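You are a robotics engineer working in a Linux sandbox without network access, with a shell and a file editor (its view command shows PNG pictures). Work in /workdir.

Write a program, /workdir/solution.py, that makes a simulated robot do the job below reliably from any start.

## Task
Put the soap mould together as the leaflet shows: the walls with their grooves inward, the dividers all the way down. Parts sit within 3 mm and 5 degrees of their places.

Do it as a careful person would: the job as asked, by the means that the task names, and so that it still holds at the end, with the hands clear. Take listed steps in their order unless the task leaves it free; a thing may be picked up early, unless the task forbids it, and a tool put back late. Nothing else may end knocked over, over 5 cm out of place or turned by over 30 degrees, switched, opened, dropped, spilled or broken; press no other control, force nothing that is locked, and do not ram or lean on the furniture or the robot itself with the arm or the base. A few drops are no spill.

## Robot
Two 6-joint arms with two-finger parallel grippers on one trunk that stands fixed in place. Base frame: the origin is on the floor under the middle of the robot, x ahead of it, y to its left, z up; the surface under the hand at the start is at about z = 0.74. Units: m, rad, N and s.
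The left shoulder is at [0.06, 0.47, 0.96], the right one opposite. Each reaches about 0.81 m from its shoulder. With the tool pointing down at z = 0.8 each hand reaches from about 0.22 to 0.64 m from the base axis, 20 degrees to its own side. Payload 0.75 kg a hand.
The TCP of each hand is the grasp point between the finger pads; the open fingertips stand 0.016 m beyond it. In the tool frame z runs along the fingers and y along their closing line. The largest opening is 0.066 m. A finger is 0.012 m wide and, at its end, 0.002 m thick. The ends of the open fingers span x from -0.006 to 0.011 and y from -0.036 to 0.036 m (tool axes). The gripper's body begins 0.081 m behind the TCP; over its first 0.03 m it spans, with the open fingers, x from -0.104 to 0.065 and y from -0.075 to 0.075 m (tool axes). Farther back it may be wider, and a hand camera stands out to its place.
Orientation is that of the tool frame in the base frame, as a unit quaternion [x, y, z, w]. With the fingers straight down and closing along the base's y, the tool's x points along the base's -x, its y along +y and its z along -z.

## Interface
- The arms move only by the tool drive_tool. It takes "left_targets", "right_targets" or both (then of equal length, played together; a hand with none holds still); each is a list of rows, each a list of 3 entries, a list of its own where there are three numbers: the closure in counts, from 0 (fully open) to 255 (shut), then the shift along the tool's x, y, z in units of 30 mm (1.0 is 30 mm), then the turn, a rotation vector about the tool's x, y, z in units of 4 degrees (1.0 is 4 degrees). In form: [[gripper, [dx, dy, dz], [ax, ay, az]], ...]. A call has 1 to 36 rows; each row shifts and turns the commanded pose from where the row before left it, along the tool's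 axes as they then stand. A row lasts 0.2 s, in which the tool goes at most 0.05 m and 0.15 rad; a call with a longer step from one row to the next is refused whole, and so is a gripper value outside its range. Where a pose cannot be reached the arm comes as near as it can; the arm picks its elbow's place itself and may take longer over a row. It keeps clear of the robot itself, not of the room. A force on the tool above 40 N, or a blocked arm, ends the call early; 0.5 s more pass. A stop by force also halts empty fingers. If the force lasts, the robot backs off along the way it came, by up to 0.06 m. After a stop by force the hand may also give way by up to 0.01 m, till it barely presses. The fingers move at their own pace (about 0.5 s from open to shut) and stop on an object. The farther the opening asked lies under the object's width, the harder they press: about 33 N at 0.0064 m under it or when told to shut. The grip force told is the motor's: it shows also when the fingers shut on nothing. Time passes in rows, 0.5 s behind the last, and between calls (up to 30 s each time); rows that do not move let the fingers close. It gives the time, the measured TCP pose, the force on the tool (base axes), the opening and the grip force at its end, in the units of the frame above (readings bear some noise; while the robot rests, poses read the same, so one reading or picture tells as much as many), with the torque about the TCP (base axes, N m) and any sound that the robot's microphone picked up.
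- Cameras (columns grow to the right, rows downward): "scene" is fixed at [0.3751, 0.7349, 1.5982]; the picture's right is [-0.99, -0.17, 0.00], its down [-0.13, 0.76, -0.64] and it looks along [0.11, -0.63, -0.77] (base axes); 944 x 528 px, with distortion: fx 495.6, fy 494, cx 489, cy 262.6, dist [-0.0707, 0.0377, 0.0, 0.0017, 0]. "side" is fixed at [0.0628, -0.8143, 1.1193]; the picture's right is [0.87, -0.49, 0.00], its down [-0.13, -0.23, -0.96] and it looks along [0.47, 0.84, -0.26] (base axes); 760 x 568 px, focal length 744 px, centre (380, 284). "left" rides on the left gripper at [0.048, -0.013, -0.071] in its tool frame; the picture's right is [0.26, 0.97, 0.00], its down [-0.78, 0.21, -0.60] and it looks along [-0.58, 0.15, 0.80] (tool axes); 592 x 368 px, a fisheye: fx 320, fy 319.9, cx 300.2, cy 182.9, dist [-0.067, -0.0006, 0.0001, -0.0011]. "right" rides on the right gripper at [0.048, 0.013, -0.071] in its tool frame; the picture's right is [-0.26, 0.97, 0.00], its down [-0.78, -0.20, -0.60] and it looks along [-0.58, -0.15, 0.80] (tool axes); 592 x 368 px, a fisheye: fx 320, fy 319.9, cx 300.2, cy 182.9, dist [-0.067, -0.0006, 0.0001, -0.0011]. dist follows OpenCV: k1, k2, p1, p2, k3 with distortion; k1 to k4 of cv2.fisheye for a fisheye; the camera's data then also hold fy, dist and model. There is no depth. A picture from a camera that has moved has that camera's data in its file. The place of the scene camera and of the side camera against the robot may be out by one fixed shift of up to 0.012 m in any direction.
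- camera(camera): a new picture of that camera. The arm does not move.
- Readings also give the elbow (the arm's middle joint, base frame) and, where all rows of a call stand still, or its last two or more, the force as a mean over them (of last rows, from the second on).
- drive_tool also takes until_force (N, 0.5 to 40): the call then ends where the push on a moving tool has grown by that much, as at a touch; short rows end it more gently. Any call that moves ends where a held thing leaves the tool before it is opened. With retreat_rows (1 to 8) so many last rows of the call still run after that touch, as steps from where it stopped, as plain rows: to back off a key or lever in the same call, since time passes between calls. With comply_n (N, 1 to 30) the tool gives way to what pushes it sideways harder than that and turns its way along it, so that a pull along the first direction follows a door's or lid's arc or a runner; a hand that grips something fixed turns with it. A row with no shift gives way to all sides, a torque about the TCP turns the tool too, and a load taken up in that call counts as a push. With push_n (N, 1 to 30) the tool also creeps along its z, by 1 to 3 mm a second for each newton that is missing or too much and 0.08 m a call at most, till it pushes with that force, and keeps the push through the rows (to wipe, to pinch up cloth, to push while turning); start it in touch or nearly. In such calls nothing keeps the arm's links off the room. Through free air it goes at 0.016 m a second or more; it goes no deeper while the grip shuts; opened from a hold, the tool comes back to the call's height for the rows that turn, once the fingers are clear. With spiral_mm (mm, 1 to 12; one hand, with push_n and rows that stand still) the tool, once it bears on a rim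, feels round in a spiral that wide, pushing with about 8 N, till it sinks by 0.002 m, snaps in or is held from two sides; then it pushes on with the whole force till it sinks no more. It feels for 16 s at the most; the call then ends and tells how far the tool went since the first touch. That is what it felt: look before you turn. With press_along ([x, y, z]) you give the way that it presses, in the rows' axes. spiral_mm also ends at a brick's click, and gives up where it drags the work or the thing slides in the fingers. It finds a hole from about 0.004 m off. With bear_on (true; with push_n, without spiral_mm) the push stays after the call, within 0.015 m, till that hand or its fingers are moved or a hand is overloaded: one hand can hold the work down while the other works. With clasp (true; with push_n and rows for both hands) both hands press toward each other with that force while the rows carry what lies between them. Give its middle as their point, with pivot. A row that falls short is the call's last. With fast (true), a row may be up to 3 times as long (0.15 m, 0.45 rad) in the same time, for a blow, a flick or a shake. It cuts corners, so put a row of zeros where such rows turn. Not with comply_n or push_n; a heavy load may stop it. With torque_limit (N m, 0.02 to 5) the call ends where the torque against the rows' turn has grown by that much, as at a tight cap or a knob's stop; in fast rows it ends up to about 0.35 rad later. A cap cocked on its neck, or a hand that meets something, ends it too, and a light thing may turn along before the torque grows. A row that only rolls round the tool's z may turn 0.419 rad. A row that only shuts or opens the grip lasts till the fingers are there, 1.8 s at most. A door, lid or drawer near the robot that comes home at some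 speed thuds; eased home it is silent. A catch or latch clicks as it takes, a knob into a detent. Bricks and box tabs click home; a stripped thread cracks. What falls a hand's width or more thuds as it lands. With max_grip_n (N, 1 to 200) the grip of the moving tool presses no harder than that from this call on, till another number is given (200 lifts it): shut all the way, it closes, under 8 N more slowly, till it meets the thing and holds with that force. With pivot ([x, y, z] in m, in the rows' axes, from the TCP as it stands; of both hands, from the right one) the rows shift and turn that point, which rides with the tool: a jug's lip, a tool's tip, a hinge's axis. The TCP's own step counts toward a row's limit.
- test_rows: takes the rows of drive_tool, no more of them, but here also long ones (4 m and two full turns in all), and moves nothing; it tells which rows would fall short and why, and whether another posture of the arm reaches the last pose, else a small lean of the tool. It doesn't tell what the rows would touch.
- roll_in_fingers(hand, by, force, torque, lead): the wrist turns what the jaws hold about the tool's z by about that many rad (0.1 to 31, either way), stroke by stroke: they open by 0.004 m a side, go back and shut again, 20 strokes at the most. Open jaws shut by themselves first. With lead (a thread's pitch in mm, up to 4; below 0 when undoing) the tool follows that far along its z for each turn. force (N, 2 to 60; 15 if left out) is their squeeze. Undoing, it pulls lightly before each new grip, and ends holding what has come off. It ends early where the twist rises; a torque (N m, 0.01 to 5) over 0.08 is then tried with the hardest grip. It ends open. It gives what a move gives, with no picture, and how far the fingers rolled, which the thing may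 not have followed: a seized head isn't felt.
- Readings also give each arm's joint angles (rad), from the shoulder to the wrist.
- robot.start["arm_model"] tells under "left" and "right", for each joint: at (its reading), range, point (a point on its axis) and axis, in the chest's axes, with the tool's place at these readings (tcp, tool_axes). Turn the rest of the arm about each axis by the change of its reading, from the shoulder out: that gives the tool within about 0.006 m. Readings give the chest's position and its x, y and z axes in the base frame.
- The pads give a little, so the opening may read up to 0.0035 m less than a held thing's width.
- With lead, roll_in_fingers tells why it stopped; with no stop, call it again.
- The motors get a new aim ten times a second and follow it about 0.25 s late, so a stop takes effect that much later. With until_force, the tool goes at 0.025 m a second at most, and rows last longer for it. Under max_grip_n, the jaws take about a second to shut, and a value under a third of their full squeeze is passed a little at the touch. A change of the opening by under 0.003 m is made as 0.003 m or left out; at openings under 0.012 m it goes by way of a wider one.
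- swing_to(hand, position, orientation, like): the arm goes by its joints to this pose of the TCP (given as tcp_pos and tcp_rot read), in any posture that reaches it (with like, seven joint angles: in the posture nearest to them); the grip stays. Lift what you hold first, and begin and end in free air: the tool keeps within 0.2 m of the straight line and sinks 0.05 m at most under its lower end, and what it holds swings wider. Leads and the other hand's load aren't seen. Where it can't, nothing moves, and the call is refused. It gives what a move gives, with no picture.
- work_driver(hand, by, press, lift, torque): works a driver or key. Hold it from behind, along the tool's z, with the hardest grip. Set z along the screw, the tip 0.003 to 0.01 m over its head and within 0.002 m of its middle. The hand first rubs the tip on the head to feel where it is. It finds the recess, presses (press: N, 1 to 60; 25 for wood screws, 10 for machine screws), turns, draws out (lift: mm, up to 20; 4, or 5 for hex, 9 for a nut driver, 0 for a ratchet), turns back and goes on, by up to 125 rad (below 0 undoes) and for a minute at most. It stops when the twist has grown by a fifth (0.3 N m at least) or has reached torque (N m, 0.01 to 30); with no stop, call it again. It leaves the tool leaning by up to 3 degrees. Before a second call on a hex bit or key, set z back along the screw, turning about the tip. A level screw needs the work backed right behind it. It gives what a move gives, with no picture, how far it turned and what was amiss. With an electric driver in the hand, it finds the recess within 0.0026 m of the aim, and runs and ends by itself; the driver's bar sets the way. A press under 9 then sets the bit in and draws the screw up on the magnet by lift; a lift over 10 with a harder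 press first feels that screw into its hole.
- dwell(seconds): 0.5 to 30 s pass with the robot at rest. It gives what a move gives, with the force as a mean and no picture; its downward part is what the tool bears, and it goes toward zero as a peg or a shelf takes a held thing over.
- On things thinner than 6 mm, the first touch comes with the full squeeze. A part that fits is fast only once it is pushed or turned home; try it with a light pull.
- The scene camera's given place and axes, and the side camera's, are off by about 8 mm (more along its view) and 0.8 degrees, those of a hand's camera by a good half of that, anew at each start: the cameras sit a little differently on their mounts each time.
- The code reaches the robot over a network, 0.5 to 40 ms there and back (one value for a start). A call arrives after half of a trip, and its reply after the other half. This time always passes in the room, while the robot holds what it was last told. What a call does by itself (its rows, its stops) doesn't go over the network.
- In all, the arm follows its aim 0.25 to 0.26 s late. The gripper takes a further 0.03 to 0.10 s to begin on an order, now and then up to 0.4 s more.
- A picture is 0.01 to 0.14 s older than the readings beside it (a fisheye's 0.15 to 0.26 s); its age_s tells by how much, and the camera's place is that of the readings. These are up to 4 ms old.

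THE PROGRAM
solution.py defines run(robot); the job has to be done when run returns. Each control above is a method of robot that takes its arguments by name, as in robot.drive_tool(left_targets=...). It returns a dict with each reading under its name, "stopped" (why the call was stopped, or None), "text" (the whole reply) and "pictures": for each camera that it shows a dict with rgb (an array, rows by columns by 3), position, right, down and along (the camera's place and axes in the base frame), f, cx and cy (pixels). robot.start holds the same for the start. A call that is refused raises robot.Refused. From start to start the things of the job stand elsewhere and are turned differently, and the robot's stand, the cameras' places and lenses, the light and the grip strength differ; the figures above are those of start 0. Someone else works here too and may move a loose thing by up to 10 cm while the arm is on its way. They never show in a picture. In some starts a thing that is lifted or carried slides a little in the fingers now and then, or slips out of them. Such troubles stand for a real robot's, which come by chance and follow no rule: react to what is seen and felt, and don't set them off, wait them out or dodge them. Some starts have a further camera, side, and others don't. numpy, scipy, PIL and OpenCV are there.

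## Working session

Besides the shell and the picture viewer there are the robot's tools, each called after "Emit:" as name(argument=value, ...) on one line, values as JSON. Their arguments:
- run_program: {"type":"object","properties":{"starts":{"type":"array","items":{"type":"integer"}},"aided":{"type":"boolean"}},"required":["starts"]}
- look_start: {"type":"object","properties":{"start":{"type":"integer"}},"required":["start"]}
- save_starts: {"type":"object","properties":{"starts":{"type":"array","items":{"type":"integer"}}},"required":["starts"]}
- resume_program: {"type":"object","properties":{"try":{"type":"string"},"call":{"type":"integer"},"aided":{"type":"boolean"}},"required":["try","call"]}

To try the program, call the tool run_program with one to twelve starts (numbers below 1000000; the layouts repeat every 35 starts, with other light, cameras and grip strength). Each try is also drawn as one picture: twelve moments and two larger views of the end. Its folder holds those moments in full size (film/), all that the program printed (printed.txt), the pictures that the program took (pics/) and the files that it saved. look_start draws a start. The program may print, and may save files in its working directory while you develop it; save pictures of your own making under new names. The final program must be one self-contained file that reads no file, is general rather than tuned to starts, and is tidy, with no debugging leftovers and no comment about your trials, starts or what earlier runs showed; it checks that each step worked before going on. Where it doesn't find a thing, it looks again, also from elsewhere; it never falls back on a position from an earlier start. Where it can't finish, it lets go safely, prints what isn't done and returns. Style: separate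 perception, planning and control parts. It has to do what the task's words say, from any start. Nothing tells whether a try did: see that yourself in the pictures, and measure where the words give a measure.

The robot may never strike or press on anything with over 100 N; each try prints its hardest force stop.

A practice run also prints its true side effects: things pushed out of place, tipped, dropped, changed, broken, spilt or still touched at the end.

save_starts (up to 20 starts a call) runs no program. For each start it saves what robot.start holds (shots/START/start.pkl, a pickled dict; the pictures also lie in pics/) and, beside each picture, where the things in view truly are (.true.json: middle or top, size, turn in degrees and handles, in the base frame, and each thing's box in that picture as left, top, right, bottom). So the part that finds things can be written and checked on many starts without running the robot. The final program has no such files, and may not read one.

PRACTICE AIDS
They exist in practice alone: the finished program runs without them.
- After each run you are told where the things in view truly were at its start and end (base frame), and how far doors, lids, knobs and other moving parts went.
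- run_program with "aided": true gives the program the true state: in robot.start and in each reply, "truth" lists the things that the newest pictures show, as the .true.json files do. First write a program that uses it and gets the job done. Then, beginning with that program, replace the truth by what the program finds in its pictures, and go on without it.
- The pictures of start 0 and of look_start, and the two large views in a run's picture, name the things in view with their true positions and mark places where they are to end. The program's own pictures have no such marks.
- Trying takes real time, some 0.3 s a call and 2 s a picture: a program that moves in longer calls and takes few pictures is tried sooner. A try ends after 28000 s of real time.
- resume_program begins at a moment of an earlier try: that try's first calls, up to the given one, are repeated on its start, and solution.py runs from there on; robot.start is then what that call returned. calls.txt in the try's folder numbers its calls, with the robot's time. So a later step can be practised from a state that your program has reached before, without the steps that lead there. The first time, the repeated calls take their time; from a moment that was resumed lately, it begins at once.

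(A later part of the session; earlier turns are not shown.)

```bash
cd /workdir; cat src/30_pictures.py src/32_fitting.py
```

```text
# ============================================================================
# Perception: pictures and their colours
# ============================================================================

class Lens:
    """Projection between a camera's frame (right, down, along) and its pixels."""

    def __init__(self, data):
        self.height, self.width = data["rgb"].shape[:2]
        self.focal = np.array([data["f"], data.get("fy", data["f"])], float)
        self.centre = np.array([data["cx"], data["cy"]], float) - 0.5
        self.fisheye = data.get("model") == "fisheye"
        self.dist = np.r_[np.asarray(data.get("dist", ()), float), np.zeros(5)][:5]

    def project(self, points):
        x, y, z = np.moveaxis(points, -1, 0)
        k = self.dist
        if self.fisheye:
            r = np.maximum(np.hypot(x, y), 1e-9)
            t = np.minimum(np.arctan2(r, z), 1.45)
            s = t * t
            scale = t * (1 + s * (k[0] + s * (k[1] + s * (k[2] + s * k[3])))) / r
            flat = np.stack([x * scale, y * scale], -1)
        else:
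            z = np.maximum(z, 1e-3)
            x, y = x / z, y / z
            s = np.minimum(x * x + y * y, 3.0)
            scale = 1 + s * (k[0] + s * (k[1] + s * k[4]))
            flat = np.stack([x * scale + 2 * k[2] * x * y + k[3] * (s + 2 * x * x),
                             y * scale + k[2] * (s + 2 * y * y) + 2 * k[3] * x * y], -1)
        return flat * self.focal + self.centre

    def slopes(self, points):
        """Pixels per metre for a move of each point along each axis: n x 2 x 3."""
        here = self.project(points)
        return np.stack([self.project(points + 1e-6 * e) - here for e in np.eye(3)], -1) * 1e6

    def rays(self, pixels):
        pixels = np.asarray(pixels, float)
        flat = (pixels - self.centre) / self.focal
        for _ in range(8):
            if self.fisheye:
                t = np.maximum(np.linalg.norm(flat, axis=-1, keepdims=True), 1e-9)
                ray = np.concatenate([flat / t * np.sin(t), np.cos(t)], -1)
            else:
                ray = unit(np.concatenate([flat, np.ones_like(flat[..., :1])], -1))
            flat = flat + (pixels - self.project(ray)) / self.focal
        return ray

    def inside(self, pixels, margin=0):
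        u, v = pixels[..., 0], pixels[..., 1]
        return (u >= margin) & (v >= margin) & (u <= self.width - 1 - margin) & (v <= self.height - 1 - margin)


def pixels_at(image, places):
    """The image read at fractional places, a 2-D array of (column, row)."""
    places = np.asarray(places, np.float32)
    return cv2.remap(image, places[..., 0], places[..., 1], cv2.INTER_LINEAR,
                     borderMode=cv2.BORDER_REPLICATE)


def soft_step(value, width):
    return 0.5 + 0.5 * np.tanh(value / width)


def log_colour(rgb):
    """Log of red over green, log of green over blue, and log of green."""
    red, green, blue = np.moveaxis(np.log(rgb + 4.0), -1, 0)
    return red - green, green - blue, green


def camera_pose(data):
    return pose(data["position"], rotation_vector(np.c_[data["right"], data["down"], data["along"]]))


class Picture:
    """A picture, the camera's pose as told, and what each pixel is likely to show."""

    def __init__(self, data, cast=None):
        self.lens = Lens(data)
        self.rgb = np.asarray(data["rgb"], np.float32)[..., :3]
        self.told = camera_pose(data)
        self.blind = np.zeros(self.rgb.shape[:2], np.uint8)
        smooth = cv2.GaussianBlur(self.rgb, (0, 0), 0.7)
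        self.cast = cast if cast is not None else self.table_colour(smooth)
        self.colours = self.classify(smooth)

    def table_colour(self, smooth):
        """The camera's colour cast, from the greenest part of the table top."""
        grid = np.stack(np.meshgrid(np.arange(0.27, 0.75, 0.01), np.arange(-0.6, 0.6, 0.01), TABLE_Z), -1)
        places = self.lens.project(carry(inverse(self.told), grid.reshape(-1, 3)))
        seen = pixels_at(smooth, places[self.lens.inside(places)][None])[0]
        a, b, _ = log_colour(seen[seen.max(1) > 45])
        green = a < np.percentile(a, 10) + 0.12
        return float(np.median(a[green])), float(np.median(b[green]))

    def classify(self, smooth):
        raw_a, raw_b, light = log_colour(smooth)
        a, b = raw_a - self.cast[0], raw_b - self.cast[1]
        clipped = soft_step(smooth.max(2) - 246, 6)
        table = soft_step(0.135 - a + 0.15 * b, 0.04) * (1 - clipped)
        wall = soft_step(a - 0.55 * b - 0.43, 0.04)
        rest = (1 - table) * (1 - wall)
        yellow = (1 - clipped) * soft_step(b + 0.5 * (a - 0.3) - 0.08, 0.05) \
            + clipped * soft_step(raw_b - 0.1 - 0.4 * self.cast[1], 0.04)
        level = np.median(light[table > 0.9]) if (table > 0.9).sum() > 500 else np.median(light)
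        bright = soft_step(light - level + 0.2, 0.15)
        yellow = yellow * soft_step(light - level + 0.75, 0.15)
        glare = soft_step(np.median(smooth, 2) - 246, 6)        # may be either of the pale materials
        maps = {TABLE: table, WALL: wall * (1 - table), BOARD: rest * np.maximum(yellow, glare),
                PLASTIC: rest * (1 - yellow) * bright, DARK: rest * (1 - yellow) * (1 - bright)}
        return np.stack([maps[k] for k in sorted(maps)], -1).astype(np.float32)
# ============================================================================
# Perception: fitting the models' edges to pictures
# ============================================================================

class Body:
    """Something rigid whose pose a fit estimates."""

    size = 6

    def __init__(self, where, shape=None):
        self.pose, self.shape = where.copy(), shape

    def nudge(self, step):
        self.pose = nudged(self.pose, step)


class View:
    """A picture from a camera that is mounted on a body."""

    def __init__(self, picture, body, mount):
        self.picture, self.body, self.mount = picture, body, mount

    @property
    def camera(self):
        return self.body.pose @ self.mount

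    def project(self, points):
        return self.picture.lens.project(carry(inverse(self.camera), points))

    def hide(self, pieces):
        """Mark as unseen what these convex point sets cover, and what lies beyond the rim of the lens."""
        lens = self.picture.lens
        rows, columns = np.indices((lens.height, lens.width))
        blind = np.uint8(np.hypot(columns - lens.centre[0], rows - lens.centre[1]) > 0.97 * lens.focal[0])
        for points in pieces:
            points = carry(inverse(self.camera), points)
            points = points[points[:, 2] > 0.3 * np.linalg.norm(points, axis=1)]
            if len(points):
                cv2.fillConvexPoly(blind, cv2.convexHull(np.int32(lens.project(points))), 1)
        self.picture.blind = cv2.dilate(blind, cv2.getStructuringElement(cv2.MORPH_ELLIPSE, (9, 9)))


class Tie:
    """What is known beforehand: body b stands at 'relative' in body a (None: in the room).

    'spread' holds the uncertainty along and about b's own axes."""

    def __init__(self, a, b, relative, spread):
        self.a, self.b, self.relative = a, b, relative.copy()
        self.spread = np.asarray(spread, float)

    def terms(self):
        expected = self.relative if self.a is None else self.a.pose @ self.relative
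        to_b = np.kron(np.eye(2), expected[:3, :3].T) / self.spread[:, None]
        slopes = [(self.b, to_b)]
        if self.a is not None:
            lever = np.eye(6)
            lever[:3, 3:] = -skew(self.b.pose[:3, 3] - self.a.pose[:3, 3])
            slopes.append((self.a, -to_b @ lever))
        return to_b @ difference(self.b.pose, expected), slopes


def cast_rays(origin, directions, bodies, shrink=0.0):
    """For each ray: distance to the first body hit, that body's index, and the normal there."""
    count = len(directions)
    distance, index, normal = np.full(count, np.inf), np.full(count, -1), np.tile(UP, (count, 1))
    for number, body in enumerate(bodies):
        shape, where = body.shape, body.pose
        start = (origin - where[:3, 3]) @ where[:3, :3]
        local = directions @ where[:3, :3]
        reciprocal = 1 / np.where(np.abs(local) < 1e-9, 1e-9, local)
        low, high = (shape.bounds[:, None] - start) * reciprocal
        near = np.flatnonzero(np.minimum(low, high).max(1) < np.maximum(low, high).min(1))
        if not len(near):
            continue
        low = (shape.boxes[:, 0] + shrink - start) * reciprocal[near, None]
        high = (shape.boxes[:, 1] - shrink - start) * reciprocal[near, None]
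        entries = np.minimum(low, high)
        entry = entries.max(2)
        entry[(entry > np.maximum(low, high).min(2)) | (entry < 0)] = np.inf
        rows, box = np.arange(len(near)), entry.argmin(1)
        first = entry[rows, box]
        closer = first < distance[near]
        axis = entries[rows, box].argmax(1)
        hit = near[closer]
        distance[hit], index[hit] = first[closer], number
        normal[hit] = (-np.sign(local[near, axis]) * where[:3, axis]).T[closer]
    return distance, index, normal


class Edges:
    """Points on the edges of some bodies that a view should show, and where it does show them."""

    STEP = 4.0          # pixels between points
    SIDE = 1.75         # pixels from an edge at which its two sides are judged
    GLOW = 0.15         # pixels by which the brighter side spreads over an edge
    CANDIDATES = 3
    NEAR = 0.17         # for points nearer to the camera than this, a 'pixel' is taken that much larger

    def __init__(self, view, bodies, others=(), step=STEP):
        self.view, self.bodies = view, bodies
        blocking = [*bodies, *others, Body(np.eye(4), PLATFORM)]
        self.gather(step)
        eye = view.camera[:3, 3]
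        world = self.world()
        depth = np.linalg.norm(world - eye, axis=1)
        self.keep(cast_rays(eye, unit(world - eye), blocking, 0.15 * MM)[0] > depth - 0.6 * MM)
        self.judge_sides(blocking)
        self.local = self.local + self.inset
        self.place = view.project(self.world())

    FIELDS = ("local", "piece", "edge", "place", "normal", "rim", "inset")

    def keep(self, chosen):
        for name in self.FIELDS:
            setattr(self, name, getattr(self, name)[chosen])

    def __len__(self):
        return len(self.piece)

    def world(self):
        poses = np.array([body.pose for body in self.bodies])[self.piece]
        return np.einsum("nij,nj->ni", poses[:, :3, :3], self.local) + poses[:, :3, 3]

    @property
    def gauge(self):
        """Measures a move in the picture along each point's normal."""
        return self.normal / (self.normal ** 2).sum(1, keepdims=True)

    def gather(self, step):
        picture, camera = self.view.picture, self.view.camera
        found = []
        for number, body in enumerate(self.bodies):
            shape, to_camera = body.shape, inverse(camera) @ body.pose
            sight = unit(inverse(to_camera)[:3, 3] - shape.points)
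            facing = np.maximum((sight * shape.normal_a).sum(1), (sight * shape.normal_b).sum(1)) > 0
            points = carry(to_camera, shape.points)
            place = picture.lens.project(points)
            along = picture.lens.project(points + 1e-4 * shape.tangents @ to_camera[:3, :3].T) - place
            length = np.linalg.norm(along, axis=1) * shape.lengths / 1e-4
            tally = np.floor(np.cumsum(np.minimum(length / step, 1.0)))
            chosen = facing & (points[:, 2] > 0.02) & picture.lens.inside(place, 4) \
                & (np.diff(tally, prepend=0) > 0) & (length * shape.edge_size > 2.5)
            chosen = np.flatnonzero(chosen)
            column, row = np.rint(place[chosen]).astype(int).T
            chosen = chosen[picture.blind[row, column] == 0]
            pixel = np.clip(self.NEAR / np.linalg.norm(points[chosen], axis=1, keepdims=True), 1, 2.5)
            found.append((shape.points[chosen], np.full(len(chosen), number), shape.edge[chosen] + 10000 * number,
                          place[chosen], pixel * unit(along[chosen] @ [[0, 1], [-1, 0]]), shape.rim[chosen],
                          shape.insets(sight)[chosen]))
        for name, values in zip(self.FIELDS, zip(*found)):
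            setattr(self, name, np.concatenate(values))

    def judge_sides(self, blocking):
        """Keep the points where the model has one clean step, and note the colour on either side."""
        camera, count = self.view.camera, len(self)
        offsets = np.array([-3.0, -0.6, 0.6, 3.0])
        places = self.place[:, None] + offsets[:, None] * self.normal[:, None]
        rays = self.view.picture.lens.rays(places.reshape(-1, 2)) @ camera[:3, :3].T
        _, index, facing = cast_rays(camera[:3, 3], rays, blocking)
        colour = np.array([body.shape.colour for body in blocking] + [TABLE])[index].reshape(count, 4)
        facing = facing.reshape(count, 4, 3)
        alike = (colour[:, :-1] == colour[:, 1:]) & ((facing[:, :-1] * facing[:, 1:]).sum(2) > 0.8)
        rise = np.rint(facing[:, 2, 2] - facing[:, 1, 2])
        self.sides = colour[:, 1:3]
        self.brighter = np.where(self.rim != 0, self.rim, rise * (colour[:, 1] == colour[:, 2]))
        self.clean = alike[:, 0] & alike[:, 2]
        self.FIELDS = Edges.FIELDS + ("sides", "brighter", "clean")
        self.keep(~alike[:, 1] | (self.rim != 0))

    def search(self, reach):
        """Look along each point's normal for steps with the expected colours on their two sides."""
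        count = len(self)
        self.offsets, self.scores = np.zeros((2, count, self.CANDIDATES))
        if not count:
            return self
        picture, margin = self.view.picture, int(round(2 * self.SIDE + 0.5))
        steps = np.arange(-2 * math.ceil(reach) - margin, 2 * math.ceil(reach) + margin + 1) / 2
        places = self.place[:, None] + steps[:, None] * self.normal[:, None]
        along = (self.normal @ [[0, -1], [1, 0]])[:, None]
        profile = sum(pixels_at(picture.rgb, places + k * along) for k in (-1.2, 0, 1.2)) / 3
        slope = ndimage.gaussian_filter1d(profile, 1.5, axis=1, order=1) * 2
        strength = np.linalg.norm(slope, axis=2)
        colours = np.concatenate([pixels_at(picture.colours[..., :3], places),
                                  pixels_at(picture.colours[..., 3:], places)], -1)
        rows = np.arange(count)
        before = np.roll(colours[rows, :, self.sides[:, 0]], margin, 1)
        after = np.roll(colours[rows, :, self.sides[:, 1]], -margin, 1)
        score = (0.06 + before) * (0.06 + after) * strength ** 3 / (strength ** 3 + 6.0 ** 3)
        score *= (self.brighter[:, None] * slope.sum(2) >= 0) & picture.lens.inside(places, 2)
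        score *= pixels_at(picture.blind, places) == 0
        left, right = np.roll(strength, 1, 1), np.roll(strength, -1, 1)
        score *= (strength > left) & (strength >= right)
        score[:, :margin] = score[:, -margin:] = 0
        best = np.argsort(-score * np.exp(-0.5 * (steps / reach) ** 2), axis=1)[:, :self.CANDIDATES]
        pick = rows[:, None], best
        fraction = 0.5 * (left - right)[pick] / np.minimum((left - 2 * strength + right)[pick], -1e-6)
        glow = self.GLOW * np.tanh(slope.sum(2) / (profile.sum(2) + 20) * 5)[pick] / np.linalg.norm(self.normal, axis=1)[:, None]
        self.offsets = steps[best] + 0.5 * np.clip(fraction, -0.5, 0.5) + glow
        self.scores = score[pick]
        return self

    def misses(self, tolerance):
        """Per point: pixels from the step that it most likely belongs to, and how sure that is."""
        moved = ((self.view.project(self.world()) - self.place) * self.gauge).sum(1)
        miss = moved[:, None] - self.offsets
        odds = self.scores * np.exp(-0.5 * (miss / tolerance) ** 2)
        pick = np.arange(len(self)), odds.argmax(1)
        return miss[pick], odds[pick] / (odds.sum(1) + 0.1)

    def slopes(self):
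        """How each point's miss changes with a nudge of its own body, and of the camera's body."""
        camera, world = self.view.camera, self.world()
        by_point = np.einsum("ni,nij->nj", self.gauge, self.view.picture.lens.slopes(carry(inverse(camera), world)))
        by_point = by_point @ camera[:3, :3].T
        origins = np.array([body.pose[:3, 3] for body in self.bodies])[self.piece]
        return (np.c_[by_point, np.cross(world - origins, by_point)],
                -np.c_[by_point, np.cross(world - self.view.body.pose[:3, 3], by_point)])

    def weights(self, sure, tolerance, scale):
        """The points of one edge share part of their error, so long edges count for less per point."""
        _, group = np.unique(self.edge, return_inverse=True)
        together = np.bincount(group, sure)[group]
        own = np.where(self.clean, 0.4, 0.9) * tolerance
        return sure / (own ** 2 + together * (0.15 ** 2 + (0.1 * MM * scale) ** 2))

    def of(self, bodies):
        return np.array([body in bodies for body in self.bodies])[self.piece]


class Fit:
    """The poses of bodies and cameras that best explain some pictures, given the ties."""

    def __init__(self, views, bodies, ties, others=()):
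        self.views, self.bodies, self.ties, self.others = list(views), list(bodies), list(ties), list(others)
        self.free = list(dict.fromkeys(unknown for tie in self.ties for unknown, _ in tie.terms()[1]))
        self.edges, self.information = [], None

    def columns(self, unknown):
        start = sum(other.size for other in self.free[:self.free.index(unknown)])
        return slice(start, start + unknown.size)

    def equations(self, tolerance, assume_seen=False):
        size = sum(unknown.size for unknown in self.free)
        information, pull = np.zeros((size, size)), np.zeros(size)
        for tie in self.ties:
            error, slopes = tie.terms()
            rows = np.zeros((len(error), size))
            for body, slope in slopes:
                rows[:, self.columns(body)] = slope
            information += rows.T @ rows
            pull += rows.T @ error
        for edges in self.edges:
            if not len(edges):
                continue
            miss, sure = (np.zeros(len(edges)), np.ones(len(edges))) if assume_seen else edges.misses(tolerance)
            by_body, by_camera = edges.slopes()
            rows = np.zeros((len(edges), size))
            for body in self.bodies:
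                if body in self.free:
                    mine = edges.of([body])
                    rows[mine, self.columns(body)] = by_body[mine]
            if edges.view.body in self.free:
                rows[:, self.columns(edges.view.body)] += by_camera
            weighted = rows.T * edges.weights(sure, tolerance, np.linalg.norm(by_body[:, :3], axis=1))
            information += weighted @ rows
            pull += weighted @ miss
        return information, pull

    def solve(self, reaches=(12, 6, 3)):
        """Search within each of these distances (pixels) in turn, and settle on what was found."""
        for reach in reaches:
            step = Edges.STEP * (1.5 if reach > 6 else 1)
            self.edges = [Edges(view, self.bodies, self.others, step).search(reach) for view in self.views]
            for tolerance in np.geomspace(reach * 0.6, max(0.8, reach * 0.15), 5):
                self.information, pull = self.equations(tolerance)
                change = -np.linalg.solve(self.information, pull)
                for unknown in self.free:
                    unknown.nudge(change[self.columns(unknown)])
        return self

    def support(self, bodies):
        """How many edge points of these bodies were found where they belong, and how many should show."""
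        found = total = 0
        for edges in filter(len, self.edges):
            mine = edges.of(bodies)
            miss, sure = edges.misses(1.0)
            found += int(((sure > 0.4) & (np.abs(miss) < 1.2) & mine).sum())
            total += int(mine.sum())
        return found, total

    def share(self, bodies):
        found, total = self.support(bodies)
        return found / (total + 15)

    def solve_warily(self, wanted):
        """Search nearby; a wider search may go astray, so it counts only if it explains the wanted groups much better."""
        start = [body.pose for body in self.free]
        near = min(map(self.solve((8, 4, 2.5)).share, wanted))
        if near < 0.7:
            kept, edges, information = [body.pose for body in self.free], self.edges, self.information
            self.move_to(start)
            if min(map(self.solve((22, 11, 5, 2.5)).share, wanted)) < near + 0.12:
                self.move_to(kept)
                self.edges, self.information = edges, information
        return self

    def move_to(self, poses):
        for body, where in zip(self.free, poses):
            body.pose = where

    def spread(self, body, reference, points):
        """The uncertainty of points of a body against another body, along the latter's axes: n x 3."""
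        covariance = np.linalg.inv(self.information)
        out = []
        for point in carry(body.pose, points):
            rows = np.zeros((3, len(covariance)))
            for which, sign in ((body, 1), (reference, -1)):
                if which in self.free:
                    rows[:, self.columns(which)] = sign * np.c_[np.eye(3), -skew(point - which.pose[:3, 3])]
            rows = reference.pose[:3, :3].T @ rows
            out.append(np.sqrt(np.diag(rows @ covariance @ rows.T)))
        return np.array(out)
```

```bash
cd /workdir; cat src/33_calibration.py src/34_finding.py src/35_scene.py src/36_eyes.py
```

```text
# ============================================================================
# Perception: where the hands and their cameras truly are
# ============================================================================

class Calibration:
    """How one arm differs from its readings: offsets of its joints, of its foot and of its tool."""

    SPREAD = np.r_[np.array([1, 0.7, 0.7, 3, 2, 3]) * DEG, [4 * MM, 4 * MM, 2 * MM], [1.2 * MM] * 3, [0.4 * DEG] * 3]
    size = len(SPREAD)

    def __init__(self, arm, mount):
        self.arm = arm
        self.mount = mount              # the camera in the tool's frame
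        self.offsets = np.zeros(self.size)

    def nudge(self, step):
        self.offsets = self.offsets + step

    def terms(self):
        return self.offsets / self.SPREAD, [(self, np.diag(1 / self.SPREAD))]

    def tool(self, posture, offsets=None):
        """The true pose of the tool at a posture that is read."""
        offsets = self.offsets if offsets is None else offsets
        return shifted(self.arm.tool(posture + offsets[:6]), offsets[6:9]) @ pose(offsets[9:12], offsets[12:])

    def posture(self, tool):
        """The posture that is read when the tool is truly at this pose."""
        offsets = self.offsets
        return self.arm.solve(shifted(tool @ inverse(pose(offsets[9:12], offsets[12:])), -offsets[6:9])) - offsets[:6]

    def links(self, posture):
        """Point sets that enclose the upper arm and the forearm."""
        elbow, wrist, _ = self.arm.links(posture + self.offsets[:6])
        return [link_points(self.arm.shoulder, elbow, 0.055), link_points(elbow, wrist, 0.05)]

    def find_fingertips(self, pictures):
        """Correct the camera's place from the open fingers, which are dark in all of its pictures."""
        lens = pictures[0].lens
        behind = np.max([cv2.GaussianBlur(np.maximum(
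            soft_step(p.rgb.max(2) - 115, 25), p.colours[..., TABLE] * (p.rgb.max(2) > 60)), (0, 0), 0.8)
            for p in pictures], 0)
        rows, columns = np.nonzero(cv2.morphologyEx(np.uint8(behind < 0.5), cv2.MORPH_OPEN, np.ones((2, 2))))
        dark = np.c_[columns, rows] - 0.5

        def outlines(shift):
            return lens.project(carry(inverse(shifted(self.mount, shift)), fingers(BLADE, FULL_OPENING)))

        corners, found = [], []
        for outline in outlines(np.zeros(3)):
            ahead = unit(outline[:4].mean(0) - outline[4:].mean(0))
            corners.append((outline @ ahead).argmax())
            near = dark[np.linalg.norm(dark - outline[corners[-1]], axis=1) < 45]
            if len(near) < 100:
                return False
            found.append(near[np.argsort(near @ ahead)[-3:]].mean(0) + ahead)
        fit = optimize.least_squares(lambda shift: np.r_[
            (outlines(shift * MM)[[0, 1], corners] - found).ravel(), shift / 4], np.zeros(3))
        if np.abs(fit.fun).max() > 4:
            return False
        self.mount = shifted(self.mount, fit.x * MM)
        return True


class Reading:
    """The tie between a hand and the posture that was read, for a fit that also finds the calibration."""

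    SPREAD = np.array([0.6 * MM] * 3 + [0.12 * DEG] * 3)

    def __init__(self, calibration, posture, hand):
        self.calibration, self.posture, self.hand = calibration, posture, hand

    def terms(self):
        offsets = self.calibration.offsets
        expected = self.calibration.tool(self.posture)
        slopes = np.array([difference(self.calibration.tool(self.posture, offsets + 1e-6 * e), expected)
                           for e in np.eye(len(offsets))]).T * 1e6
        return difference(self.hand.pose, expected) / self.SPREAD, [
            (self.hand, np.diag(1 / self.SPREAD)), (self.calibration, -slopes / self.SPREAD[:, None])]
# ============================================================================
# Perception: finding things on the table
# ============================================================================

class Ground:
    """A grid over the table top; maps on it are indexed [x, y]."""

    STEP = 4 * MM
    ORIGIN = np.array([0.10, -0.70])
    SHAPE = (240, 351)
    POINTS = ORIGIN + STEP * np.moveaxis(np.indices(SHAPE), 0, -1)

    @classmethod
    def cells(cls, points):
        index = np.rint((points[..., :2] - cls.ORIGIN) / cls.STEP).astype(int)
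        return np.clip(index[..., 0], 0, cls.SHAPE[0] - 1), np.clip(index[..., 1], 0, cls.SHAPE[1] - 1)

    @classmethod
    def outline(cls, points, margin=0.0):
        """The cells under the convex hull of these points."""
        out = np.zeros(cls.SHAPE, np.uint8)
        corners = np.int32(np.rint((points[:, 1::-1] - cls.ORIGIN[::-1]) / cls.STEP * 16))
        cv2.fillConvexPoly(out, cv2.convexHull(corners), 1, shift=4)
        return grown(out, margin) > 0

    @classmethod
    def seen_at(cls, view, height):
        """The colours that a view shows on a level plane, and how far each cell can be trusted."""
        points = carry(inverse(view.camera), np.dstack([cls.POINTS, np.full(cls.SHAPE, TABLE_Z + height)]))
        picture, distance = view.picture, np.linalg.norm(points, axis=2)
        places = picture.lens.project(points)
        colours = np.dstack([pixels_at(picture.colours[..., :3], places), pixels_at(picture.colours[..., 3:], places)])
        shown = picture.lens.inside(places, 1) & (points[..., 2] > 0.3 * distance) & (pixels_at(picture.blind, places) == 0)
        return colours, shown * np.minimum(0.45 / distance, 1.0) ** 3


def grown(chart, margin):
    size = 2 * round(margin / Ground.STEP) + 1
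    return cv2.dilate(chart, cv2.getStructuringElement(cv2.MORPH_ELLIPSE, (size, size)))


def evidence(views, colours, heights, doubt=0.15):
    """A map from -1 (bare table) to 1 (something of these colours stands here, up to these heights)."""
    total, weight = np.zeros(Ground.SHAPE), np.full(Ground.SHAPE, doubt)
    for view in views:
        shown, trust = zip(*(Ground.seen_at(view, height) for height in heights))
        shown, trust = np.array(shown), np.array(trust)
        hidden = shown[..., DARK] + (trust == 0)
        wanted = np.maximum(shown[..., colours].sum(-1), hidden).min(0)
        bare = (shown[..., TABLE] * (trust > 0)).max(0)
        trust = trust.max(0) * np.clip(1 - hidden.max(0), 0, 1) + 2 * trust.max(0) * bare * (len(views) > 1)
        total += trust * (np.minimum(wanted, 1) * 1.3 - 0.3 - 0.7 * bare)
        weight += trust
    return np.float32(total / weight)


def rectangles(chart, length, width, count):
    """The best places for a rectangle with high values inside and low ones round it: (score, pose on the table)."""
    rim, yaws = 14 * MM, np.arange(0, 180, 3) * DEG
    size = math.ceil(math.hypot(length / 2 + rim, width / 2 + rim) / Ground.STEP)
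    offsets = (np.moveaxis(np.indices((2 * size + 1,) * 2), 0, -1) - size) * Ground.STEP
    scores = []
    for yaw in yaws:
        along, across = np.moveaxis(np.abs(offsets @ about_z(yaw)[:2, :2]), -1, 0)
        beyond = np.maximum(along - length / 2, across - width / 2)
        inside = soft_step(-beyond, Ground.STEP / 2) * (beyond > -3 * rim)
        outside = soft_step(beyond, Ground.STEP / 2) * (beyond < rim) * np.where(across < width / 2, max(1, 0.4 * length / width), 1)
        kernel = inside / inside.sum() - 0.5 * outside / outside.sum()
        scores.append(cv2.filter2D(chart, -1, np.float32(kernel), borderType=cv2.BORDER_CONSTANT))
    scores, found = np.array(scores), []
    for _ in range(count):
        turn, row, column = np.unravel_index(scores.argmax(), scores.shape)
        found.append((scores.max(), flat_pose(*Ground.POINTS[row, column], TABLE_Z, yaws[turn])))
        near = np.linalg.norm(Ground.POINTS - Ground.POINTS[row, column], axis=2) < 25 * MM
        scores[(np.abs(wrap(yaws - yaws[turn], math.pi)) < 20 * DEG)[:, None, None] & near] = -np.inf
    return found
# ============================================================================
# Perception: what is known of the room
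# ============================================================================

class Thing(Body):
    """A thing of the job. It stands on the table, or at 'seat' in its carrier: the rack, the base or a hand."""

    def __init__(self, shape):
        super().__init__(np.eye(4), shape)
        self.carrier = self.seat = None
        self.place = None               # the place of the mould that it fills

    def __str__(self):
        return self.shape.name

    @property
    def held(self):
        return self.carrier is not None and not isinstance(self.carrier, Thing)

    def corners(self, where=None):
        return carry(self.pose if where is None else where, lattice(*self.shape.bounds, 1.0))


class Scene:
    """The things of the job, and what else was seen of the table."""

    def __init__(self):
        self.base, self.rack = Thing(BASE), Thing(RACK)
        self.parts = [Thing(place.shape) for place in PLACES]
        self.things = [self.base, self.rack] + self.parts
        dividers = [part for part in self.parts if part.shape.colour == PLASTIC]
        for part, (_, seat) in zip(dividers, RACK_SEATS):
            part.carrier, part.seat = self.rack, seat
        self.floor = np.zeros(Ground.SHAPE, bool)       # where the table top is known to be
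        self.tall = np.zeros(Ground.SHAPE, np.float32)  # the height of things that are not of the job

    def group(self, thing):
        """A thing and all that it carries."""
        return [thing] + [part for part in self.parts if part.carrier is thing]

    def standing(self):
        return [thing for thing in self.things if thing.carrier is None]

    def put(self, thing, where):
        thing.pose = where.copy()
        for part in self.group(thing)[1:]:
            part.pose = where @ part.seat

    def chart_table(self, views):
        """Note the bare table. Any wide patch on it that no thing explains is taken to rise steeply from its front."""
        colours, trust = map(np.array, zip(*(Ground.seen_at(view, 0.0) for view in views)))
        self.floor = (colours[..., TABLE] * trust).sum(0) > 0.35 * trust.sum(0)
        for thing in self.things:
            if not thing.held:
                self.floor |= Ground.outline(thing.corners(), 12 * MM)
        x, y = np.moveaxis(Ground.POINTS, -1, 0)
        patches = np.uint8(~self.floor & (x > 0.3) & (np.abs(y) < 0.56))
        patches = cv2.morphologyEx(patches, cv2.MORPH_OPEN, np.ones((19, 19)))
        self.floor |= (patches == 0) & (ndimage.uniform_filter(np.float32(self.floor), 25) > 0.6)
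        self.tall = np.float32(patches * np.minimum(0.02 + 2.5 * Ground.STEP * patches.cumsum(0), 0.29))


def table_tie(thing, sideways, turn):
    level = flat_pose(*thing.pose[:2, 3], TABLE_Z, yaw_of(thing.pose))
    return Tie(None, thing, level, [sideways, sideways, 0.3 * MM, 0.1 * DEG, 0.05 * DEG, turn])


def seat_tie(part):
    """A part sits in the rack or the mould with some play."""
    if part.carrier.shape is RACK:
        return Tie(part.carrier, part, part.seat, [8 * MM, 0.7 * MM, 0.4 * MM, 3 * DEG, 0.2 * DEG, 0.7 * DEG])
    return Tie(part.carrier, part, part.seat, [0.4 * MM, 0.5 * MM, 0.3 * MM, 1 * DEG, 0.1 * DEG, 0.3 * DEG])


def grip_tie(tool, part, seat):
    """A held part lies flat between the pads, but may slide and swing there."""
    return Tie(tool, part, seat, [3 * MM, 0.8 * MM, 3 * MM, 1 * DEG, 3 * DEG, 0.8 * DEG])


def resting_ties(things, sideways=3 * MM, turn=1.5 * DEG):
    return [table_tie(thing, sideways, turn) if thing.carrier is None else seat_tie(thing) for thing in things]


def turned_round(where):
    return where @ pose(turn=(0, 0, math.pi))


def groove_contrast(views, wall, where):
    """How much the top of a wall changes in colour where, at this pose, it should have its grooves."""
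    total = weight = 0.0
    points = carry(where, wall.shape.notches[:, None] + np.array([-9, -1, 0, 1, 9])[:, None] * [MM, 0, 0])
    for view in views:
        picture, places = view.picture, view.project(points)
        trust = (picture.lens.inside(places, 2) & (pixels_at(picture.blind, places) == 0)).all(1) \
            * np.minimum(np.linalg.norm(places[:, 0] - places[:, -1], axis=1), 30) ** 2
        colours = pixels_at(picture.rgb, places)
        beside = colours[:, [0, -1]].mean(1)
        trust *= pixels_at(picture.colours[..., WALL], places)[:, [0, -1]].min(1)
        total += trust @ (np.linalg.norm(colours[:, 1:-1].mean(1) - beside, axis=1) / (np.linalg.norm(beside, axis=1) + 20))
        weight += trust.sum()
    return total / (weight + 20)


def faces_wrong_way(views, wall):
    return groove_contrast(views, wall, turned_round(wall.pose)) > groove_contrast(views, wall, wall.pose) + 0.02


class Finder:
    """Finds the things on the table in a set of views whose cameras are well known."""

    def __init__(self, scene, views):
        self.scene, self.views = scene, views
        self.found, self.charts = [], {}

    def places_for(self, thing):
        """Where the pictures suggest a thing might stand, best first."""
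        shape = thing.shape
        colours, heights = {BASE: ((BOARD, WALL), (4 * MM, 24 * MM)), RACK: ((BOARD, PLASTIC), (4 * MM, 24 * MM))} \
            .get(shape, ((WALL,), (6 * MM, 40 * MM)))
        if shape is BASE:
            colours = tuple({part.shape.colour for part in self.scene.group(thing)})
        if colours not in self.charts:
            self.charts[colours] = evidence(self.views, list(colours), heights)
        chart = self.charts[colours].copy()
        for other in self.found:
            chart[Ground.outline(other.corners(), 2 * MM)] = -0.5
        return [where for score, where in rectangles(chart, shape.length, shape.thickness, 4) if score > 0.2]

    def trial(self, thing, where):
        """Fit a thing from this pose: its merit, the share of its edges that showed, and the pose found."""
        self.scene.put(thing, where)
        group = self.scene.group(thing)
        cameras = [Tie(None, view.body, view.body.pose, [1.2 * MM] * 3 + [0.25 * DEG] * 3) for view in self.views]
        fit = Fit(self.views, group, resting_ties(group, 20 * MM, 8 * DEG) + cameras, self.found).solve((9, 4))
        if thing.shape.colour == WALL and faces_wrong_way(self.views, thing):
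            thing.pose = turned_round(thing.pose)
        found, total = fit.solve((2.5,)).support(group)
        for tie in cameras:
            tie.b.pose = tie.relative
        return found - 0.6 * (total - found), found / (total + 20), thing.pose.copy()

    def accept(self, thing, trial):
        self.scene.put(thing, trial[2])
        self.found += self.scene.group(thing)

    def confirm(self, thing):
        """Whether a thing still is where it was."""
        before = thing.pose
        trial = self.trial(thing, before)
        self.scene.put(thing, before)
        if trial[1] >= 0.65:
            self.accept(thing, trial)
        return trial[1] >= 0.65

    def find(self, thing):
        """Look for a thing wherever it might be. True if it was found."""
        before, best = thing.pose, (-np.inf, 0, None)
        for where in self.places_for(thing):
            ways = [where, turned_round(where)] if len(self.scene.group(thing)) > 1 else [where]
            best = max([best] + [self.trial(thing, way) for way in ways], key=lambda trial: trial[0])
            if best[1] >= 0.7:
                break
        self.scene.put(thing, before)
        if best[1] >= 0.5:
            self.accept(thing, best)
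        return best[1] >= 0.5
# ============================================================================
# Perception: looking with the hands' cameras
# ============================================================================

class HandView(View):
    """A picture from a hand's camera. Its body is the tool, as it stood then."""

    def __init__(self, hand, picture, arms):
        super().__init__(picture, Body(hand.tool), hand.calibration.mount)
        self.hand = hand
        self.arms = arms        # the posture and the opening of each hand

    @property
    def posture(self):
        return self.arms[self.hand][0]

    def hide_arms(self, more=()):
        pieces = list(more)
        for hand, (posture, opening) in self.arms.items():
            gripper = fingers(between(BLADE, 7), opening) + fingers(between(KNUCKLE, 5), opening)
            gripper += [] if hand is self.hand else GRIPPER_POINTS
            tool = hand.calibration.tool(posture)
            pieces += hand.calibration.links(posture) + [carry(tool, points) for points in gripper]
        self.hide(pieces)

    def reset(self, more=()):
        """Place the camera by the calibration alone."""
        self.mount, self.body.pose = self.hand.calibration.mount, self.hand.calibration.tool(self.posture)
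        self.hide_arms(more)

    def tie(self):
        return Tie(None, self.body, self.hand.calibration.tool(self.posture), [1.5 * MM] * 3 + [0.25 * DEG] * 3)


class Eyes:
    """Takes pictures and keeps the scene and the hands' true poses up to date from them."""

    def __init__(self, robot, hands, scene):
        self.robot, self.hands, self.scene = robot, hands, scene
        self.latest = {}        # each hand's last picture
        self.calibrated = False

    def views(self, hands):
        """A picture from each of these hands, once the arms have come to rest."""
        readings = self.robot.dwell(seconds=0.6)
        for hand in self.hands:
            hand.read(readings)
        views = []
        for hand in hands:
            data = self.robot.camera(camera=hand.name)["pictures"][hand.name]
            picture = Picture(data, self.latest[hand].cast if hand in self.latest else None)
            self.latest[hand] = picture
            views.append(HandView(hand, picture, {other: (other.posture, other.opening) for other in self.hands}))
        return views

    def calibrate(self, views):
        """Find the arms' errors from the base, which is sought in each picture by itself."""
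        for hand in self.hands:
            hand.calibration.find_fingertips([view.picture for view in views if view.hand is hand])
        sightings = []
        for view in views:
            view.reset()
            score, where = rectangles(evidence([view], [BOARD], [BASE_TOP]), BASE.length, BASE.thickness, 1)[0]
            if score > 0.35:
                base = Body(where, BASE)
                ties = [table_tie(base, 0.05, 0.5), Tie(None, view.body, view.body.pose, [6 * MM] * 3 + [3 * DEG] * 3)]
                found, total = Fit([view], [base], ties).solve((24, 12, 6, 3)).support([base])
                if found > max(50, 0.65 * total):
                    sightings.append((found, view, base.pose))
        if {view.hand for _, view, _ in sightings} != set(self.hands):
            raise Trouble("the base was not seen by both hands")
        base = self.scene.base
        base.pose = max(sightings, key=lambda sighting: sighting[0])[2].copy()
        for _, view, where in sightings:
            if where[:3, 0] @ base.pose[:3, 0] < 0:
                where = turned_round(where)
            view.body.pose = base.pose @ inverse(where) @ view.body.pose
        self.adjust([view for _, view, _ in sightings], [base], (6, 3))
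        for view in views:
            view.reset()
        self.adjust(views, [base], (12, 6, 3))

    def adjust(self, views, things, reaches):
        """Fit the calibrations, the cameras and these things to the views, all at once."""
        ties = [hand.calibration for hand in self.hands] + resting_ties(things, 0.03, 0.2)
        ties += [Reading(view.hand.calibration, view.posture, view.body) for view in views]
        return Fit(views, things, ties).solve(reaches)

    def survey(self, views):
        """Find all things in these views of the whole table. Returns those that were not found."""
        scene, first = self.scene, not self.calibrated
        if first:
            self.calibrate(views)
        else:
            for view in views:
                view.reset([hand.load.corners(hand.calibration.tool(posture) @ hand.load.seat)
                            for hand, (posture, _) in view.arms.items() if hand.load is not None])
        finder = Finder(scene, views)
        moved = [thing for thing in scene.standing() if first and thing is not scene.base or not finder.confirm(thing)]
        lost = [thing for thing in moved if not finder.find(thing)]
        if first and not lost:
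            self.adjust(views, finder.found, (8, 4, 2.5))
            self.calibrated = True
        scene.chart_table(views)
        return lost

    def look(self, hands, wanted):
        """Refine the poses of these hands and of all that they see. The wanted things have to be among that."""
        views = self.views(hands)
        resting = [thing for thing in self.scene.things if not thing.held]
        ties, loads = resting_ties(resting), []
        for view in views:
            view.hide_arms()
            ties.append(view.tie())
            if view.hand.load is not None:
                loads.append(view.hand.load)
                view.hand.load.pose = view.body.pose @ view.hand.load.seat
                ties.append(grip_tie(view.body, view.hand.load, view.hand.load.seat))
        groups = [self.scene.group(thing) for thing in wanted]
        fit = Fit(views, resting + loads, ties).solve_warily(groups)
        for group in groups:
            if fit.share(group) < 0.4:
                raise Trouble(f"the {group[0]} is not where it was")
        for view in views:
            view.hand.correction = difference(view.body.pose, view.hand.calibration.tool(view.posture))
            if view.hand.load is not None:
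                view.hand.load.seat = inverse(view.body.pose) @ view.hand.load.pose
        return fit
```

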